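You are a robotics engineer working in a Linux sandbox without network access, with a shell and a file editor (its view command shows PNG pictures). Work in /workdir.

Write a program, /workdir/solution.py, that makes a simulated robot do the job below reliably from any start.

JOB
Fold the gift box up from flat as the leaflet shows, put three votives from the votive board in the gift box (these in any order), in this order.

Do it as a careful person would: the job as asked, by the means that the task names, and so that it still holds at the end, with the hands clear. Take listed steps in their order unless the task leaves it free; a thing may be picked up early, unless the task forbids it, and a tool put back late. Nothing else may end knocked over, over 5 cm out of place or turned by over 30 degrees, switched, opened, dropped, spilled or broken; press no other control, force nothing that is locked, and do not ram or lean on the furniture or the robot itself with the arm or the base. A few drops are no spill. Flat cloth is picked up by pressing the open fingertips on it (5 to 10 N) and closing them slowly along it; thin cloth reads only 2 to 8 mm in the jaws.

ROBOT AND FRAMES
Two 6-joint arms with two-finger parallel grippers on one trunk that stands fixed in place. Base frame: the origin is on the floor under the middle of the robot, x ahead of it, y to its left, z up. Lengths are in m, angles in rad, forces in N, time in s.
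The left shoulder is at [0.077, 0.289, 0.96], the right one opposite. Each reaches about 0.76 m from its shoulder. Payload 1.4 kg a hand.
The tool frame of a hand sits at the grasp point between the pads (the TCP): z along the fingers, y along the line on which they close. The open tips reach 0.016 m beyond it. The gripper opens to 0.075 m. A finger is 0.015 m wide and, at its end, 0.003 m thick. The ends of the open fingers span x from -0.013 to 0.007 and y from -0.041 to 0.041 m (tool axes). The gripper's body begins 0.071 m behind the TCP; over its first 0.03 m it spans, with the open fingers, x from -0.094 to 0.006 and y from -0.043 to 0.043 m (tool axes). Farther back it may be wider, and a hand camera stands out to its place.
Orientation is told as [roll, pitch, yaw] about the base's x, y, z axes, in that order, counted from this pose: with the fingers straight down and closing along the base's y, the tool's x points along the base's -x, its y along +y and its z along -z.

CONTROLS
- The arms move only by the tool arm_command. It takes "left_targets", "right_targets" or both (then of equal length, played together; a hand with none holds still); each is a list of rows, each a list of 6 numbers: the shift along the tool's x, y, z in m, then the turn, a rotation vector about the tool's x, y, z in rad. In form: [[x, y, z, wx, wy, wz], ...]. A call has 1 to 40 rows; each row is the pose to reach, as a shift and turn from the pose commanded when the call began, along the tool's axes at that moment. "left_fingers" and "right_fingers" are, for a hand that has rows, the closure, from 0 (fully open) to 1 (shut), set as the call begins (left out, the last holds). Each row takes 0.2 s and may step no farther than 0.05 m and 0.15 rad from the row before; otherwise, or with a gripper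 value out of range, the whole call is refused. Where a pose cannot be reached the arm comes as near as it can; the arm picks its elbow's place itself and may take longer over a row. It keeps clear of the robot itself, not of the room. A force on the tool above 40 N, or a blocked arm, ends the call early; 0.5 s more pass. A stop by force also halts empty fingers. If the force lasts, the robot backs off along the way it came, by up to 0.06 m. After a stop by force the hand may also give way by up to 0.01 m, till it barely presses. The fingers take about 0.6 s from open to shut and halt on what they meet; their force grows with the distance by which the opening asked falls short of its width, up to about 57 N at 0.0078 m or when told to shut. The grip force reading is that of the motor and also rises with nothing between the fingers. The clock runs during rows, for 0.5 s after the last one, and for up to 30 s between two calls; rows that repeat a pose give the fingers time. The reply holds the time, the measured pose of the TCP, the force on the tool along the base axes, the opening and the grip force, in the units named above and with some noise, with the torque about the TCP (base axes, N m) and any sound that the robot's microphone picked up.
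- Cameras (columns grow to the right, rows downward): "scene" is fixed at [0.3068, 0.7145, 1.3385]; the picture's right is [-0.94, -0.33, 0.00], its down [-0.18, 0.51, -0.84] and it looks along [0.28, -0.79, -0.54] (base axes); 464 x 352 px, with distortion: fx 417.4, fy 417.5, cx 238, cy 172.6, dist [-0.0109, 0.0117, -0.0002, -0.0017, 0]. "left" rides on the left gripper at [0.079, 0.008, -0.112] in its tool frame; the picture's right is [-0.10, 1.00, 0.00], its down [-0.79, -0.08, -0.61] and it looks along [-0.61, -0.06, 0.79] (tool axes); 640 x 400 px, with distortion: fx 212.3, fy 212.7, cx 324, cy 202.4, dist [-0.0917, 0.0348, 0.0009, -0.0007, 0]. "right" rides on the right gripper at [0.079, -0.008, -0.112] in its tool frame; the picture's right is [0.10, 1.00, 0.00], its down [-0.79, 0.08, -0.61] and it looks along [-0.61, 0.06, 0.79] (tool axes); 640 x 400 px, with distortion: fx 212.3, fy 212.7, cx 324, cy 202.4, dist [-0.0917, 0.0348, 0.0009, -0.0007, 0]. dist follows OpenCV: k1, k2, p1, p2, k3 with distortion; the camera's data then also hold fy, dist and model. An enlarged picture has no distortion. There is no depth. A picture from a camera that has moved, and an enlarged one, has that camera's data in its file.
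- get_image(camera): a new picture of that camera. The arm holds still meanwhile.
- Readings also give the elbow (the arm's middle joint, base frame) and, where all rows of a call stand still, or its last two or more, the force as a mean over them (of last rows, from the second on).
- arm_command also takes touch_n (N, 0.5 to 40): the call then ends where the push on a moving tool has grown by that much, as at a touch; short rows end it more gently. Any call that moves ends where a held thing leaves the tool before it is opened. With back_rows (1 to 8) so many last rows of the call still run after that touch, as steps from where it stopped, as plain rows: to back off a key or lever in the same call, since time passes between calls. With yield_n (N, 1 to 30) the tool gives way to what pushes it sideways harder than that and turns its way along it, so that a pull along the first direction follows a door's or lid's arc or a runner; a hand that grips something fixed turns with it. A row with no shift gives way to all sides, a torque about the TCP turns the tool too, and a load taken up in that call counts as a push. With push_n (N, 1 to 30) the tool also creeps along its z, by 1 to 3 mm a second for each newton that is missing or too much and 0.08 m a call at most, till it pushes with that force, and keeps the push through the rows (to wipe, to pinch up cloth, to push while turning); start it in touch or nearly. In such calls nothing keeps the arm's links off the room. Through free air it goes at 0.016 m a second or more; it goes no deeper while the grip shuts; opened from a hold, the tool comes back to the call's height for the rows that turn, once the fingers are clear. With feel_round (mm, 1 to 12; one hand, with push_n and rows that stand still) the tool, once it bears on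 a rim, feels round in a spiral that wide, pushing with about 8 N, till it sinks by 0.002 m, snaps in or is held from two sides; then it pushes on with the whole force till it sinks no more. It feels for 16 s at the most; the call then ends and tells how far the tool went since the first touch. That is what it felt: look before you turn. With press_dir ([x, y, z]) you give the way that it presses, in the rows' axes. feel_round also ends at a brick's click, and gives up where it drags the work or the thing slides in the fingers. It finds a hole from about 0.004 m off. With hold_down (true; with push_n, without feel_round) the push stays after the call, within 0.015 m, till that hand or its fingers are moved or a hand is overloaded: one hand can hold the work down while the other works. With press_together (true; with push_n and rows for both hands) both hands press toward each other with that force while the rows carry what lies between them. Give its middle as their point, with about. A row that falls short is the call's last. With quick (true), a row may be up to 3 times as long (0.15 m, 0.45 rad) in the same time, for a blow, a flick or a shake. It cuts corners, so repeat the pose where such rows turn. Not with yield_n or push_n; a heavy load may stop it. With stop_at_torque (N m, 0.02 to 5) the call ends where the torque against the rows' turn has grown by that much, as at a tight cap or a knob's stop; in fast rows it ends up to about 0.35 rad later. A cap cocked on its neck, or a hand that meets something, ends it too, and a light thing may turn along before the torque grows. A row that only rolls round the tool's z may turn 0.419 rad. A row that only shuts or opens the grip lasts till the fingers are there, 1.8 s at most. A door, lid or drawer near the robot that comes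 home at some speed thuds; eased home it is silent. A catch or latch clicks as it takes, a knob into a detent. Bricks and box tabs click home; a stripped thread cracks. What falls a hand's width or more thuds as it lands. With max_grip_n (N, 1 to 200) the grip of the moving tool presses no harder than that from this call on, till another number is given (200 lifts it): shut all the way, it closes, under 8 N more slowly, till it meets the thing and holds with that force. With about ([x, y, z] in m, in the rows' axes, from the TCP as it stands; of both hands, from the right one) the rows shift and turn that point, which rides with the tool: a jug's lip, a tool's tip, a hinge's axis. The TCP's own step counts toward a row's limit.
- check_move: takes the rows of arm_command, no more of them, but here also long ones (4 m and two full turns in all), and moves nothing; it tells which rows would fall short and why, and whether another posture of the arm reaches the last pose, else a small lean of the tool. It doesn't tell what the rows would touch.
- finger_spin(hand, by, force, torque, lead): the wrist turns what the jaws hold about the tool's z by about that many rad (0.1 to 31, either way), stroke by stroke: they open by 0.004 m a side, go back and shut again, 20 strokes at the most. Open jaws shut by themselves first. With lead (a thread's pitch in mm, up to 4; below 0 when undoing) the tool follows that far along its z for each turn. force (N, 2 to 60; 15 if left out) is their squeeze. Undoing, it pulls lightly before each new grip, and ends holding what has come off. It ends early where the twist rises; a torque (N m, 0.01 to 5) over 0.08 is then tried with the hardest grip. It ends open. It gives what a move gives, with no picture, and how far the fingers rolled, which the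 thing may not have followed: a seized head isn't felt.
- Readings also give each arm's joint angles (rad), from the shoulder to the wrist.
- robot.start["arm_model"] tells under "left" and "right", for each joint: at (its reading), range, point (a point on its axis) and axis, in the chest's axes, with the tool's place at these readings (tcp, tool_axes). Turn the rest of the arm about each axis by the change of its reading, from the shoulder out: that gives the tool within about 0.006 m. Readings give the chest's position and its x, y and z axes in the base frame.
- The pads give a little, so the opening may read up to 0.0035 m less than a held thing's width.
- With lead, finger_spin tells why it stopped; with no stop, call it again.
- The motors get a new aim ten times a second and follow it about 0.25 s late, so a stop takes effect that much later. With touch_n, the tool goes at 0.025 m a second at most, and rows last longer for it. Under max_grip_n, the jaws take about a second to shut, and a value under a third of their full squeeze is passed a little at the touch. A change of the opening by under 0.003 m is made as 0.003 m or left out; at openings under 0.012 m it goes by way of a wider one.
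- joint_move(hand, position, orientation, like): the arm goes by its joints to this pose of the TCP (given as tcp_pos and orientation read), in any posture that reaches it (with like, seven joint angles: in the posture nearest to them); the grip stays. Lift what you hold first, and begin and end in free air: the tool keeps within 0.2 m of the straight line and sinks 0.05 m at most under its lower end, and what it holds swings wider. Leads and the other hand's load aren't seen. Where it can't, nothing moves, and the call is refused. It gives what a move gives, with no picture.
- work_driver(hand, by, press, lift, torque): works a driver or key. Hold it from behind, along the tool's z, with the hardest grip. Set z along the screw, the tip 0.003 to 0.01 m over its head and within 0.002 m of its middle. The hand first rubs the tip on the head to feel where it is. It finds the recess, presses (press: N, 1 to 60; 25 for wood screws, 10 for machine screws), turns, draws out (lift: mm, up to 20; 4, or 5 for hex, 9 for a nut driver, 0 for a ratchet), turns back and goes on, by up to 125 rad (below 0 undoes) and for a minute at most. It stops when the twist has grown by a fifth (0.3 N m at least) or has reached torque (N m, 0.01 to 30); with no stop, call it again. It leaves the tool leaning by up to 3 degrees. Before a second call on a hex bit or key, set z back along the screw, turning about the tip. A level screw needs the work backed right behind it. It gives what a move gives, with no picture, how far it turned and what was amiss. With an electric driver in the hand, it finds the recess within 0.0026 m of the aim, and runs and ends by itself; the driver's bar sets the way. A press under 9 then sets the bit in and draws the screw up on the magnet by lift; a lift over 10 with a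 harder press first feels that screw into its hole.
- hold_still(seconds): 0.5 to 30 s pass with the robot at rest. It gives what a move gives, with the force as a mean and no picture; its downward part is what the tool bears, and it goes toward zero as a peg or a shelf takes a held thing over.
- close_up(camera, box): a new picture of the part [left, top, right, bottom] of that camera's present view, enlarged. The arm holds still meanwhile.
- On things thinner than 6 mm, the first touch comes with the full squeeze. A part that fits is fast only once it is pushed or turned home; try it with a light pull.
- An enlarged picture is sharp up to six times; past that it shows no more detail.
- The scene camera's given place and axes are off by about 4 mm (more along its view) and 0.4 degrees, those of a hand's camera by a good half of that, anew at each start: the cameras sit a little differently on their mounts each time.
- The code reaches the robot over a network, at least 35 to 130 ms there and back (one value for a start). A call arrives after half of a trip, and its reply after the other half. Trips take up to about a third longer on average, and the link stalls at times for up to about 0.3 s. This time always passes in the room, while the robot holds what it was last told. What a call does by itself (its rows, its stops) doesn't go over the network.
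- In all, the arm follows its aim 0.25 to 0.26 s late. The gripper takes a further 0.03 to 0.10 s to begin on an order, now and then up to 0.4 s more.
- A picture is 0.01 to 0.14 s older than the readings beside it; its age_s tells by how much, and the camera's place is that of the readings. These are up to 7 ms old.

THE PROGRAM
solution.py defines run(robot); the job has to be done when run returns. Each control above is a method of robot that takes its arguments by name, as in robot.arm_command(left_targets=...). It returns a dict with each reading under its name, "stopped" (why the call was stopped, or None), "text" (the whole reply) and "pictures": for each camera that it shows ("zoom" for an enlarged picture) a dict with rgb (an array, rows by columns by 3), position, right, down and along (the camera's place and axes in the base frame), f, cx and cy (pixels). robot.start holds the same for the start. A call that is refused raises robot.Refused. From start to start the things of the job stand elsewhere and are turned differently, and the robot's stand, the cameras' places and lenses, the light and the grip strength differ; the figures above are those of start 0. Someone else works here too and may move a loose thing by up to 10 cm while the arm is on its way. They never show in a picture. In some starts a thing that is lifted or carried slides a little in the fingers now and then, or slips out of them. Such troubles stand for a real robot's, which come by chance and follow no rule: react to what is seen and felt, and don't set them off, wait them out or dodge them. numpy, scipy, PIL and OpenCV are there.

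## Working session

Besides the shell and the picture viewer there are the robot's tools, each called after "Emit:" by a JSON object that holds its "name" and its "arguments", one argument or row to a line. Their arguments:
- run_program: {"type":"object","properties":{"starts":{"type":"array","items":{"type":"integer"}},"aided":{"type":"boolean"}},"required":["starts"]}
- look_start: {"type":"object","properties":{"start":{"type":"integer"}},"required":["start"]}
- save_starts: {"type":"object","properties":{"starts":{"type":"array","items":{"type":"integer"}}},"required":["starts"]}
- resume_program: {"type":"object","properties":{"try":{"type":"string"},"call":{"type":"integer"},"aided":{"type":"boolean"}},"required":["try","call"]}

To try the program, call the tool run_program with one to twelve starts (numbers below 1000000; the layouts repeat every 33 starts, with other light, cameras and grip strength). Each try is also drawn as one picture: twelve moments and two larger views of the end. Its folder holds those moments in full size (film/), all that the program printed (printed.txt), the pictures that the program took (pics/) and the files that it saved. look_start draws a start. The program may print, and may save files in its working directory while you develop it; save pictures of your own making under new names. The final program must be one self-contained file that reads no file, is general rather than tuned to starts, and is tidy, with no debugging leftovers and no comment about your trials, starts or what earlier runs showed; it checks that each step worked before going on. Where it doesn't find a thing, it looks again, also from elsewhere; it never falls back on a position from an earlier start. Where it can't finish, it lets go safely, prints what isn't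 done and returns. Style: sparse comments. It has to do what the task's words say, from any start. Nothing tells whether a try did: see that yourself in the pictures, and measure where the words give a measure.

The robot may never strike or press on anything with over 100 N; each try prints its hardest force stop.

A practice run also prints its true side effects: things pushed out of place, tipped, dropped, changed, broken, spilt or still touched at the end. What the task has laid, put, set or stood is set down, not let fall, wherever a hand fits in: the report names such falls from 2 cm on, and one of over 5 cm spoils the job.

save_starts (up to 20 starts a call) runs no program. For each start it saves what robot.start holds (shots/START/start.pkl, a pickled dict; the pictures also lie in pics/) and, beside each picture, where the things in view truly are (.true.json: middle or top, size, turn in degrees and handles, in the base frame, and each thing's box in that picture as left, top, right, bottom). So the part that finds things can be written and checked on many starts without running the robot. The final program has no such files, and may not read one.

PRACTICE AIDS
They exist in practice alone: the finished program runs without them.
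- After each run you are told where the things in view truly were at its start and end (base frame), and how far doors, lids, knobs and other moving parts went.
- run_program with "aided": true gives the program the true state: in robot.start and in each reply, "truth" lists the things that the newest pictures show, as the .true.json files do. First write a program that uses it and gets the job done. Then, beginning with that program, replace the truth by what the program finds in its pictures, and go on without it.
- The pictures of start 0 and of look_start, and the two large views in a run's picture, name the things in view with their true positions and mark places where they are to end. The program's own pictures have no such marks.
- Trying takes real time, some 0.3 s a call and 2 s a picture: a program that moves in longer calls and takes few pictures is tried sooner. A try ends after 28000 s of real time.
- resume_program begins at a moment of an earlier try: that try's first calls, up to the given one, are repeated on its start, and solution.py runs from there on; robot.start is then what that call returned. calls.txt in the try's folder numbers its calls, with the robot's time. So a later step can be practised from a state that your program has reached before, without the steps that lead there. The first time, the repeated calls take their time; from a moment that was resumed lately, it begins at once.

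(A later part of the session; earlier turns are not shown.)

```bash
cd /workdir; grep -n -B6 -A10 "held thing" runs/110_start320/log.txt | cut -c1-170; for r in 083_start9 086_start38 086_start47 090_start43 094_start51 094_start53 097_start56 097_start58 097_start62; do echo "== $r"; grep -B1 -A3 "held thing" runs/$r/log.txt | cut -c1-110; done
```

```text
406-  votives [367  -1][-4  1  0]
407-stance 3.0 -0.03
408-  votives [364  -8][-7 -6  1] [ 519 -252][-2 -1 -3] [ 432 -260][-2 -2 -2]
409-  votives [ 524 -251][ 3  0 -4] [ 433 -260][-1 -2 -2]
410-   round: +[162.5 66.0 18.4] -[230.0 74.4 18.7] al -0.2 w 68.0 N 0 F [ 0 -1  0] bw=90 fw=91 lbe=90 lfe=90 liw=92 low=90 lwt=88 rfe=90 riw=91 rwt=88 box 0.371 -0.062 8
411-   gripped: +[173.8 66.2 18.5] -[218.6 71.8 18.8] al -0.3 w 45.1 N 23 F [0 0 1] bw=90 fw=91 lbe=90 lfe=90 liw=92 low=90 lwt=88 rfe=90 riw=91 rwt=88 box 0.371 -0.062 8
412:  TEXT stopped in row 6 (right hand): the held thing left the tool; the commanded pose is now the measured one
413-  SAG [  66. -206.  -18.] []
414-  look#732 r 137 s0.03 0.369 -0.064 0.741 -91.1 w-=92 e--=88~3 e-+=78 w+=94 e+-=88~3 e++=85 o-=88 t-=90 i-=90 o+=90 t+=90 i+=90 | T bw=90 fw=91 lbe=90 lfe=90 liw=92 l
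415-  votives [ 522 -249][ 1  2 -1] [ 441 -259][ 2  1 -1] [368  -2][-3  0  2]
416-> fill_3 #732 clicks 2 bw=90 fw=91 lbe=90 lfe=90 liw=92 low=90 lwt=88 rbe=90 riw=91 row=90 rwt=88 box 0.371 -0.062 88
417-  votives [365  -5][-6 -3  2] [ 519 -251][-2  0 -1] [ 438 -261][-1 -1 -1]
418-  look#738 r 108 s0.00 0.369 -0.061 0.741 -90.9 w-=92 e--=88~3 e-+=78 w+=94 e+-=88~3 e++=85 o-=88 t-=90 i-=90 o+=90 t+=90 i+=90 | T bw=90 fw=91 lbe=90 liw=92 low=90 l
419-  votives [367  -1][-4  1  2]
420-stance 3.0 -0.03
421-  votives [365  -7][-6 -5  1] [ 520 -251][-1  0 -1] [ 439 -261][ 0 -1 -3]
422-  votives [ 524 -250][ 3  1 -3] [ 439 -260][ 0  0 -1]
== 083_start9
   gripped: +[-82.3 -19.7 31.8] -[-51.5 13.4 31.5] al 0.3 w 45.2 N 22 F [ 2 -2  3] bw=89 fw=90 liw=90 lwt=89 r
  TEXT stopped in row 7 (right hand): the held thing left the tool; the commanded pose is now the measured one
  look#609 r 81 s0.01 0.485 0.067 0.744 -92.7 w-=92 e--=88~3 e-+=86 w+=93 e+-=88~3 e++=86 o-=89 t-=90 i-=90 o+
  look#615 r 218 s0.03 0.487 0.063 0.744 -92.7 w-=92 e--=87~3 e-+=86 w+=93 e+-=88~3 e++=86 o-=89 t-=90 i-=90 o
  votives [481 125][4 2 5] [480  33][6 3 4]
== 086_start38
> rolled_2 #441 clicks 0 fw=92 lbe=90 lfe=90 liw=64 low=89 lwt=96 rbe=90 rfe=90 riw=91 row=90 rwt=89 box 0.434
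  TEXT stopped in row 1 (left hand): the held thing left the tool; the commanded pose is now the measured one
   squeezed: +[-100.0 -12.7 15.3] -[-91.3 -12.7 15.2] al 0.5 w 8.7 N 38 F [-1  0  1] fw=92 lbe=90 lfe=90 liw=1
   eased: +[-105.7 -16.2 23.7] -[-93.1 -16.1 23.7] al 0.4 w 12.6 N 0 F [ 1  2 -1] fw=91 lbe=90 lfe=90 liw=107 
   light: +[-104.0 -16.3 23.8] -[-93.8 -16.3 23.7] al 0.3 w 10.2 N 5 F [2 3 0] fw=91 lbe=90 lfe=90 liw=108 low
== 086_start47
   gripped: +[213.0 -25.0 28.1] -[257.5 -21.9 27.6] al 0.6 w 44.6 N 23 F [-1 -2  2] bw=90 fw=90 lbe=90 lfe=90 
  TEXT stopped in row 14 (right hand): the held thing left the tool; the commanded pose is now the measured on
  look#494 r 221 s0.05 0.465 -0.066 0.742 -92.1 w-=93 e--=88~3 e-+=85 w+=92 e+-=88~3 e++=85 o-=89 t-=90 i-=90 
  votives [ 606 -314][  7 -10   0] [ 519 -302][ 6 -9  0] [ 462 -120][ 5 -7  2]
> fill_2 #494 clicks 2 bw=90 fw=90 lbe=90 lfe=90 liw=89 low=90 lwt=90 rbe=90 riw=91 row=90 rwt=88 box 0.459 -0
== 090_start43
   c3_27: +[-104.1 -17.1 43.3] -[-76.3 -17.1 45.9] al -5.2 w 27.9 N 11 F [-3 -4 15] bw=92 fw=90 lbe=115 lfe=89
  TEXT stopped in row 2 (left hand): the held thing left the tool; the commanded pose is now the measured one
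   c3_18: +[-103.6 -17.1 19.8] -[-79.7 -17.0 20.1] al -0.6 w 23.9 N 1 F [-1 -1  0] bw=88 fw=90 lbe=90 lfe=89 l
> rolled_1 #425 clicks 0 bw=88 fw=90 lbe=90 lfe=89 liw=61 low=89 lwt=98 rbe=-18 rfe=-25 box 0.431 0.088 -87
   squeezed: +[-103.8 -18.0 23.8] -[-95.1 -18.0 23.7] al 0.4 w 8.7 N 30 F [1 2 1] bw=87 fw=89 lbe=90 lfe=90 li
--
   c3_47: +[-110.2 -11.8 34.7] -[-76.2 -12.2 46.7] al -19.4 w 36.0 N 1 F [-2  0  6] bw=89 lbe=90 lfe=90 liw=90
  TEXT stopped in row 3 (left hand): the held thing left the tool; the commanded pose is now the measured one
   c3_44: +[-105.8 -11.2 33.5] -[-76.7 -11.3 38.4] al -9.5 w 29.5 N 1 F [0 0 1] bw=89 lbe=90 lfe=90 liw=90 low
   c3_36: +[-105.3 -11.6 31.4] -[-78.7 -11.7 34.0] al -5.4 w 26.7 N 2 F [-3 -1  5] bw=89 lbe=90 lfe=90 liw=90 
   c3_27: +[-104.7 -12.0 24.1] -[-78.4 -11.9 25.5] al -3.1 w 26.4 N 1 F [-2  0  3] bw=89 lbe=90 lfe=90 liw=90 
== 094_start51
   squeezed: +[-102.8 -13.3 23.3] -[-87.0 -13.5 23.6] al -1.1 w 15.8 N 27 F [-2  0 -1] bw=91 lbe=90 lfe=90 liw
  TEXT stopped in row 1 (left hand): the held thing left the tool; the commanded pose is now the measured one
   eased: +[-102.9 -13.7 23.4] -[-89.1 -13.8 23.6] al -0.8 w 13.8 N 3 F [ 0  0 -1] bw=91 lbe=90 lfe=90 liw=90 
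   light: +[-101.7 -13.6 23.6] -[-92.9 -13.7 23.7] al -0.4 w 8.8 N 24 F [0 0 0] bw=91 lbe=90 lfe=90 liw=90 low
   slid: +[-102.2 -14.4 20.7] -[-93.4 -14.5 20.8] al -0.1 w 8.8 N 25 F [ 1  1 24] bw=91 lbe=90 lfe=90 liw=90 l
== 094_start53
   c3_44: +[-105.5 -12.7 35.1] -[-76.6 -12.9 39.7] al -9.1 w 29.2 N 2 F [-2 -2  3] bw=92 fw=87 lbe=-36 lfe=-20
  TEXT stopped in row 1 (left hand): the held thing left the tool; the commanded pose is now the measured one
   c3_36: +[-104.7 -13.1 35.0] -[-79.2 -13.0 37.6] al -5.8 w 25.7 N 2 F [ 1 -1  1] bw=92 fw=87 lbe=-36 lfe=-20
   c3_27: +[-103.3 -13.9 23.0] -[-77.8 -14.0 24.7] al -3.7 w 25.5 N 1 F [-1 -1  2] bw=91 fw=87 lbe=-36 lfe=-20
   c3_18: +[-102.7 -13.9 18.1] -[-79.7 -14.0 18.4] al -0.8 w 23.0 N 3 F [-2 -2  5] bw=91 fw=87 lbe=-36 lfe=-20
--
   slid: +[-105.9 -12.2 11.3] -[-95.4 -12.3 11.3] al 0.0 w 10.5 N 6 F [1 1 9] fw=91 lbe=90 lfe=90 liw=108 low=
  TEXT stopped in row 2 (left hand): the held thing left the tool; the commanded pose is now the measured one
   squeezed: +[-102.4 -18.2 26.1] -[-93.6 -18.1 26.1] al 0.1 w 8.8 N 37 F [-1 -1  1] fw=91 lbe=90 lfe=90 liw=1
   eased: +[-105.9 -19.7 25.8] -[-93.1 -19.7 25.7] al 0.3 w 12.8 N 0 F [ 1  1 -1] fw=91 lbe=90 lfe=90 liw=100 
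   light: +[-103.8 -19.9 25.9] -[-94.4 -19.9 25.9] al 0.1 w 9.4 N 9 F [1 1 1] fw=91 lbe=90 lfe=90 liw=101 low=
== 097_start56
   c3_44: +[-109.3 -13.5 31.3] -[-80.3 -13.7 35.5] al -8.1 w 29.3 N 1 F [-1 -2  3] bw=89 fw=89 lbe=90 lfe=90 l
  TEXT stopped in row 1 (left hand): the held thing left the tool; the commanded pose is now the measured one
   c3_36: +[-108.2 -13.3 28.9] -[-81.7 -13.1 31.3] al -5.1 w 26.6 N 1 F [0 0 0] bw=89 fw=89 lbe=90 lfe=90 liw=
   c3_27: +[-106.8 -14.6 21.2] -[-80.7 -14.5 22.4] al -2.5 w 26.1 N 1 F [-1 -2  2] bw=90 fw=89 lbe=90 lfe=90 l
   c3_18: +[-106.1 -15.0 17.8] -[-82.6 -15.0 17.7] al 0.1 w 23.5 N 3 F [-4 -2  4] bw=90 fw=89 lbe=90 lfe=90 li
== 097_start58
   c3_47: +[-109.0 -15.9 34.8] -[-75.1 -16.2 46.9] al -19.7 w 36.0 N 1 F [1 0 4] bw=91 fw=88 lbe=89 lfe=89 liw
  TEXT stopped in row 3 (left hand): the held thing left the tool; the commanded pose is now the measured one
   c3_44: +[-102.5 -16.6 37.0] -[-73.8 -16.6 42.0] al -10.0 w 29.1 N 0 F [0 0 2] bw=91 fw=88 lbe=89 lfe=89 liw
   c3_36: +[-102.0 -16.3 33.0] -[-75.7 -16.3 36.0] al -6.5 w 26.4 N 2 F [-1 -3  4] bw=91 fw=88 lbe=89 lfe=90 l
   c3_27: +[-101.5 -15.3 24.8] -[-75.2 -15.3 26.8] al -4.5 w 26.4 N 1 F [-2 -1  4] bw=91 fw=88 lbe=89 lfe=89 l
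== 097_start62
   c3_44: +[-104.9 -18.0 34.7] -[-75.3 -18.1 39.5] al -9.2 w 30.0 N 1 F [ 0 -2  3] bw=86 fw=90 lbe=90 lfe=90 l
  TEXT stopped in row 1 (left hand): the held thing left the tool; the commanded pose is now the measured one
   c3_36: +[-103.2 -18.0 35.6] -[-76.3 -18.1 38.7] al -6.7 w 27.1 N 2 F [0 0 2] bw=86 fw=90 lbe=90 lfe=90 liw=
   c3_27: +[-103.4 -15.7 26.0] -[-78.7 -15.7 27.6] al -3.6 w 24.8 N 2 F [-2 -3  6] bw=86 fw=89 lbe=90 lfe=90 l
   c3_18: +[-102.6 -15.8 18.2] -[-78.5 -15.9 18.4] al -0.4 w 24.1 N 2 F [-1 -2  4] bw=86 fw=89 lbe=90 lfe=90 l
```

```bash
cd /workdir; ls; wc -l src/*.py
```

```text
__pycache__
body.py
body2.py
bodyBF.pkl
cal.py
cal2.py
cal3.py
cal4.py
caldata.pkl
ed.py
final.py
fr.py
last.sh
lay2.py
lay3.py
layout.py
lf.sh
lg.sh
mk.sh
montage.py
offl.py
old
pics
plan.py
plan2.py
plan3.py
plan4.py
plan5.py
prior.py
reach.py
relook.py
runs
sh.sh
shots
solution.py
src
start0
sum.py
tipcal.py
tools.py
v
vt.py
vt1.py
vt2.py
vt3.py
vt4.py
vt5.py
vt6.py
  255 src/arm.py
  122 src/base.py
  321 src/box.py
   94 src/dev.py
   20 src/e1.py
  246 src/job1.py
  150 src/job2.py
  263 src/job3.py
  255 src/job4.py
    4 src/main.py
 1730 total
```

```bash
cd /workdir; cat src/job3.py
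```

```text
END = ("outer", -1)


class Ends(Walls):
    """Closes the box's left end with the left hand while the right one holds the box."""
    closed = 0

    def end_stance(self, frame):
        """How easily both arms work at this place, with the left hand's lean and the right hand's hold."""
        K = crease(frame, END, 15)
        spots = ((165, 75, 30), (98, 5, 30), (0, 90, 30), (-22, 19, 0))
        left = [(min(self.arms[L].ease(*[hand(K, (0, -r, z), 180, lean, -t) for r, z, t in spots]), 1.0) - 0.012 * lean, lean)
                for lean in (0, 8, 16)]
        right = []
        for u, z, lean in ((50, 18, 33), (55, 24, 40), (45, 30, 48)) + (() if self.closed else ((75, 20, 42),)):
            hold = hand(WORLD, (u, -57, z), 180, lean)
            bend = self.arms[R].ease(frame @ hold, pose(p=UP * 0.06) @ frame @ hold)
            cramp = min(self.room(frame @ hold, 32, self.board) - 0.005, 0)
            right.append((min(bend, 1.0) - 0.005 * lean + 30 * cramp, (u, z, lean)))
        ear = min(self.arms[L].ease(self.ear_pose(frame, 1, -10)), 0.8)
        left, right = max(left), max(right)
        return left[0] + right[0] + 0.4 * ear, left[1], right[1]

    def end_place(self):
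        def merit(place):
            outline = self.outline(place)
            leftward = max(outline[:, 1].max() - self.left_y + 0.05, 0)
            return self.end_stance(self.framed(place))[0] - 0.3 * leftward - 25 * self.crowding(outline)

        def clear_of_stand(place):
            motors = apply(self.ear_pose(self.framed(place), -1, -36, 14, 18), [(-0.07, y, -0.073) for y in (-0.03, 0.03)])
            return place + (max(STAND_X + 0.04 - motors[:, 0].min(), 0), 0, 0)

        places = [self.near_place(y, yaw, 0.058 if yaw > -80 else 0.07) for yaw in (-88, -78, -68) for y in (0.16, 0.1, 0.04)]
        return max(map(clear_of_stand, places), key=merit)

    def hold(self):
        """The right hand takes the front wall and presses the box to the table."""
        arm, box = self.arms[R], self.box
        _, self.lean, (u, z, lean) = self.end_stance(box.frame); print('end stance',self.lean,u,z,lean)  #DEV

        # A long wall that leans inward blocks the ear and the flap.
        def at(z):
            v = -57 - min(z, 50) * np.cos(np.radians(box.angle("wall", -1)))
            return hand(box.frame, (u, v, z), 180, lean, 0 if self.closed else -1.8)

        self.fly(R, arm.eased(at(95), 0.5), fingers={R: 32}, max_grip_n=200)
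        if not self.look(R):
            raise Trouble("the box is not where it was")
        self.go({R: [at(62), at(z)]}, step=0.015)
        self.settle(R, 0.002)
        if not 0.8 < self.grip(R, 30, 4) < 6:
            raise Trouble("the right hand missed the wall")
        self.held = arm.tip
        self.bear_down()
        self.anchor = box.x[:2] - arm.tip[:2, 3]; rep(self,'held',R)  #DEV

    def brace(self, force, share=1.0):
        """The right hand's aim for exerting the force at its hold, as far as the arm can without stopping."""
        arm = self.arms[R]
        return arm.plan([self.held], share * force * min(0.86 * arm.give(arm.q, force)[1], 1), 1, 1)

    def bear_down(self):
        self.send({R: [q for share in (0.25, 0.5, 0.75, 1) for q in self.brace(-20 * UP, share)]})

    def push(self, path, force, step=0.008, **options):
        """The left hand pushes along path while the right one leans against it."""
        aims = self.arms[L].plan(path, force, step, 0.08)
        return self.send({L: aims, R: self.brace(-20 * UP - 0.6 * force * (1, 1, 0))}, **options)

    def most_head(self, frame, p):
        """How far the left wrist can turn the hand round at p (mm)."""
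        return min(bearing(apply(frame, np.divide(p, 1000)) - self.arms[L].chain.point[0]) - bearing(frame[:, 0]) + 104, 180)

    def ear_pose(self, frame, s, degrees, z=14, gap=0):
        """Shut fingers behind an ear that stands at that angle, with their tip leading."""
        c, n = np.cos(np.radians(degrees)), np.sin(np.radians(degrees))
        out, onward = np.array([-c, -s * n, 0]), np.array([n, -s * c, 0])
        p = (-99.8, s * 56.5, z) + np.interp(degrees, (90, 150), (35, 39)) * out - (4 + gap) * onward
        head = min(180 if s < 0 else np.clip(90 + degrees, 60, 180), self.most_head(frame, p))
        lead = 0.28 if s < 0 else np.interp(degrees, (45, 120), (0.1, 0.28))
        return frame @ pose(rot(np.cross(onward, UP) * lead) @ hand(WORLD, p, head)[:3, :3], p / 1000)

    def tuck_ear(self, s):
        arm, box, name = self.arms[L], self.box, ("ear", s, -1)

        def at(*spot):
            return arm.eased(self.ear_pose(box.frame, s, *spot), 0.55)

        stops = (-36, 0, 45, 90, 125, 149)
        self.fly(L, at(stops[0], 85, 18), fingers={L: 0}, max_grip_n=10)
        self.go({L: at(stops[0], 14, 18)}, step=0.015); rep(self,'behind')  #DEV
        for start, stop in zip(stops, stops[1:]):
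            a = np.radians(stop)
            force = box.frame[:3, :3] @ (np.sin(a), -s * np.cos(a), 0) * (1.5 + stop / 80) + UP * 0.5
            self.push([at(a) for a in np.arange(stop, start, -15)[::-1]], force); rep(self,f'ear{stop}')  #DEV
        self.go({L: [at(125), at(100, 16, 6), at(80, 30, 8), at(80, 80, 8)]}, step=0.02)
        box.expect(name, 88, 3)

    def square_back_wall(self):
        """Pushes the wall in until its ear stops it, then out again by as much as the flap needs."""
        arm, B = self.arms[L], self.box.frame

        def at(v, z):
            return arm.eased(hand(B, (-60, v, z), self.most_head(B, (-60, 56, 0))), 0.6)

        def face(finger):
            corners = [(x, finger * arm.opening / 2, -h) for h in (0, 13) for x in (5, -5 - 0.9 * h)]
            return apply(inv(B) @ arm.tip, np.array(corners) / 1000)[:, 1] * 1000

        self.fly(L, at(66, 85), fingers={L: 44}, max_grip_n=200)
        self.go({L: at(64, 41)}, step=0.015)
        self.push([at(36, 41)], -1.5 * B[:3, 1]); rep(self,'squared')  #DEV
        v = self.finger_in(B, 0)[1] + face(-1).min() - face(1).max()
        self.go({L: [at(v - 6, 41), at(v, 41)]}, step=0.008)
        self.settle(L, 0.001); rep(self,'spread')  #DEV
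        self.go({L: [at(v - 18, 42), at(v - 18, 85)]}, step=0.02)
        self.box.expect(("wall", 1), 88, 3)
        self.box.expect(("wall", -1), 88, 3)

    def ears_out(self):
        """The sides whose ears still show against the table, seen from above the end."""
        box, out = self.box, []
        self.fly(L, self.stand(L, (-85, 0, 85), 0), fingers={L: WIDE}, max_grip_n=200)
        view = self.view(L)
        self.look(L, view)
        to_camera = inv(view.place(box.x)[0])
        for s in (-1, 1):
            x, covers = box.x.copy(), []
            for degrees in (88, 30, 15, 0, -15, -30):
                x[CREASE["ear", s, -1]] = np.radians(degrees)
                covers.append(view.overlap(x, to_camera))
            out += [s] * bool(max(covers) > covers[0] + 350); print('  ears',s,np.round(np.array(covers)-covers[0]))  #DEV
        return out

    def tuck_ears(self):
        out = (-1, 1)
        for _ in range(3):
            for s in out:
                self.tuck_ear(s)
            if not self.closed:
                self.square_back_wall()
            out = self.ears_out()
            if not out:
                return
        raise Trouble("an ear does not stay in")

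    def at_end(self, r, z, tilt, opening, finger):
        """Puts the outer (1) or the inner finger (-1) r mm outside the end's crease; the fingers point inward by tilt."""
        return by_finger(hand(crease(self.box.frame, END, 15), (0, -r, z), 180, self.lean, -tilt), finger, opening)

    def inward(self, inward, down):
        return self.box.frame[:3, 0] * inward - UP * down

    def raise_flap(self):
        """The box is lifted so that a finger gets under the flap, which it then swings up."""
        box, at, right = self.box, self.at_end, self.arms[R]
        self.fly(L, at(130, 70, 30, 70, 1), fingers={L: 70}, max_grip_n=200)
        pivot = pose(box.frame[:3, :3], self.held[:3, 3])
        self.go({R: self.held})
        self.go({R: pose(p=UP * 0.033) @ pivot @ pose(rot((0, 0.075, 0))) @ inv(pivot) @ self.held}, step=0.012)
        self.settle(R, 0.003, 2); rep(self,'lifted',R)  #DEV
        self.go({L: [at(r, z, 30, 70, 1) for r, z in ((124, 25), (112, 5), (98, 5))]}, step=0.01)
        self.settle(L); rep(self,'under')  #DEV
        if right.opening > 0.8:
            self.go({R: self.held}, step=0.008)
        if right.opening < 0.8 or right.tip[2, 3] > self.held[2, 3] + 0.008:
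            print('  LOST HOLD',right.opening,right.tip[2,3]-self.held[2,3])  #DEV
            self.go({L: [at(r, z, 30, 70, 1) for r, z in ((135, 10), (150, 85))]}, step=0.015)
            self.release(R, 32, 0.07)
            box.forget(PLACE, (0.015, 0.015, 0.11))
            return self.hold()
        self.bear_down(); rep(self,'landed',R)  #DEV
        box.x[:2] = right.tip[:2, 3] + self.anchor
        arc = ((95, 22), (87, 38), (73, 53), (56, 68), (38, 80), (18, 88), (0, 90))
        self.push([at(r, z, 30, 70, 1) for r, z in arc], self.inward(0.5, -1)); rep(self,'raised')  #DEV
        self.push([at(r, z, 30, 70, 1) for r, z in ((40, 90), (90, 90), (150, 85))], np.zeros(3), 0.02)
        box.expect(END, 48, 15)
        box.forget(PLACE, (0.005, 0.005, 0.04))
        self.look(L); rep(self,'off')  #DEV
        self.anchor = box.x[:2] - right.tip[:2, 3]

    def roll_flap(self):
        """The inner finger rolls the flap over the ears and down into the box."""
        at = self.at_end
        for name, degrees in ((END, 65), (("top", -1), 45), (("inner", -1), 35)):
            self.box.expect(name, degrees, 25)
        self.go({L: [at(118, 102, 30, 44, -1), at(81, 37, 30, 44, -1)]}, fingers={L: 44}, step=0.02, max_grip_n=200)
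        self.push([at(r, z, 30, 44, -1) for r, z in ((68, 38), (54, 56), (40, 71), (18, 76), (3, 75))], self.inward(1.5, -1)); rep(self,'upright')  #DEV
        for degrees, newtons in ((5, 5), (15, 7), (30, 7), (45, 7), (60, 8), (75, 8), (90, 9), (100, 9)):
            c, n = np.cos(np.radians(degrees + 2)), np.sin(np.radians(degrees + 2))
            self.push([at(-21 * n, 54.5 + 21 * c, 28, 44, -1)], self.inward(max(newtons * c, 2.5), newtons * n)); rep(self,f'c2_{degrees}')  #DEV
        for z, tilt, opening, down in ((47, 18, 36, 8), (44, 8, 29, 8), (36, 5, 27, 6), (27, 3, 26, 5), (18, 0, 24, 4)):
            self.push([at(-22, z, tilt, opening, -1)], self.inward(1.5, down), fingers={L: opening}, max_grip_n=200); rep(self,f'c3_{z}')  #DEV

    def click_home(self):
        """Squeezes the double wall flat; then the fingers slide down it and drag its tabs into the slots."""
        arm, at = self.arms[L], self.at_end
        for newtons in (7, 12, 5, 16, 7, 10):
            self.push([at(-7, 26, 0, 0, 1)], UP)
            if self.grip(L, 40, 10) < 7:
                break
            rep(self,'squeezed')  #DEV
            self.push([at(-5, 28, 0, 0, 1)], np.zeros(3), fingers={L: 13}, max_grip_n=200, hold=2); rep(self,'eased')  #DEV
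            self.grip(L, newtons, 10); rep(self,'light')  #DEV
            squeeze = max(self.last["left_grip_force"], newtons)
            for more in (3, 8, 13):
                if self.clicks < 2 and arm.opening < 11.5 and arm.tip[2, 3] > self.box.x[2] + 0.012:
                    self.push([at(-5, 22, 0, 0, 1)], -min(squeeze + more, 30) * UP, 0.004); rep(self,'slid')  #DEV
            self.push([arm.tip], np.zeros(3))
            if self.clicks >= 2:
                break
            self.send({L: [arm.aim]}, 2, {L: 14}, max_grip_n=200)
        middle = self.finger_in(crease(self.box.frame, END), 0)[1]
        self.release(L, 28, 0.075)
        if self.clicks < 2:
            raise Trouble("an end wall does not click home")
        return middle

    def press_top(self, middle):
        arm, K = self.arms[L], crease(self.box.frame, END)

        def at(z):
            return arm.eased(hand(K, (0, middle + 1, z), 90), 0.7)

        self.fly(L, at(78), fingers={L: 0}, max_grip_n=10)
        self.settle(L)
        self.go({L: at(56)}, step=0.005)
        for newtons in (11, 22, 0):
            self.push([at(56)], -newtons * UP, hold=1); rep(self,f'top{newtons}')  #DEV
        self.go({L: at(90)}, step=0.015)

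    def close_end(self, number):
        box = self.box
        if self.closed >= number:
            return
        self.find_board()
        self.carry(L, self.end_place(), 0.06)
        self.sight(L, ((-130, -20, 110), 90, 5))
        self.park(L)
        if box.cov[OFFSET[R], OFFSET[R]].trace() > 0.003:
            self.calibrate(R, (((170, -40, 150), 140, 25), ((120, -10, 110), 160, 35), ((70, -10, 85), 175, 35)))
        self.hold(); state(self,'held')  #DEV
        # A flap that stays down is blocked by an ear.
        for _ in range(3):
            if box.angle(*END) < 25:
                self.tuck_ears(); state(self,'ears')  #DEV
                self.raise_flap()
        if box.angle(*END) < 25:
            raise Trouble("an end flap stays down")
        self.clicks = 0; state(self,'flap')  #DEV
        self.roll_flap(); state(self,'rolled')  #DEV
        self.press_top(self.click_home())
        for name in (END, ("top", -1), ("inner", -1), ("wall", -1), ("wall", 1)):
            box.expect(name, 90, 1)
        self.closed += 1
        if self.closed == 1:
            box.swap_ends(); FLIP[0] = not FLIP[0]  #DEV
        self.park(L)
        self.release(R, 32, 0.08)
        self.park(R); state(self,'end')  #DEV
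```

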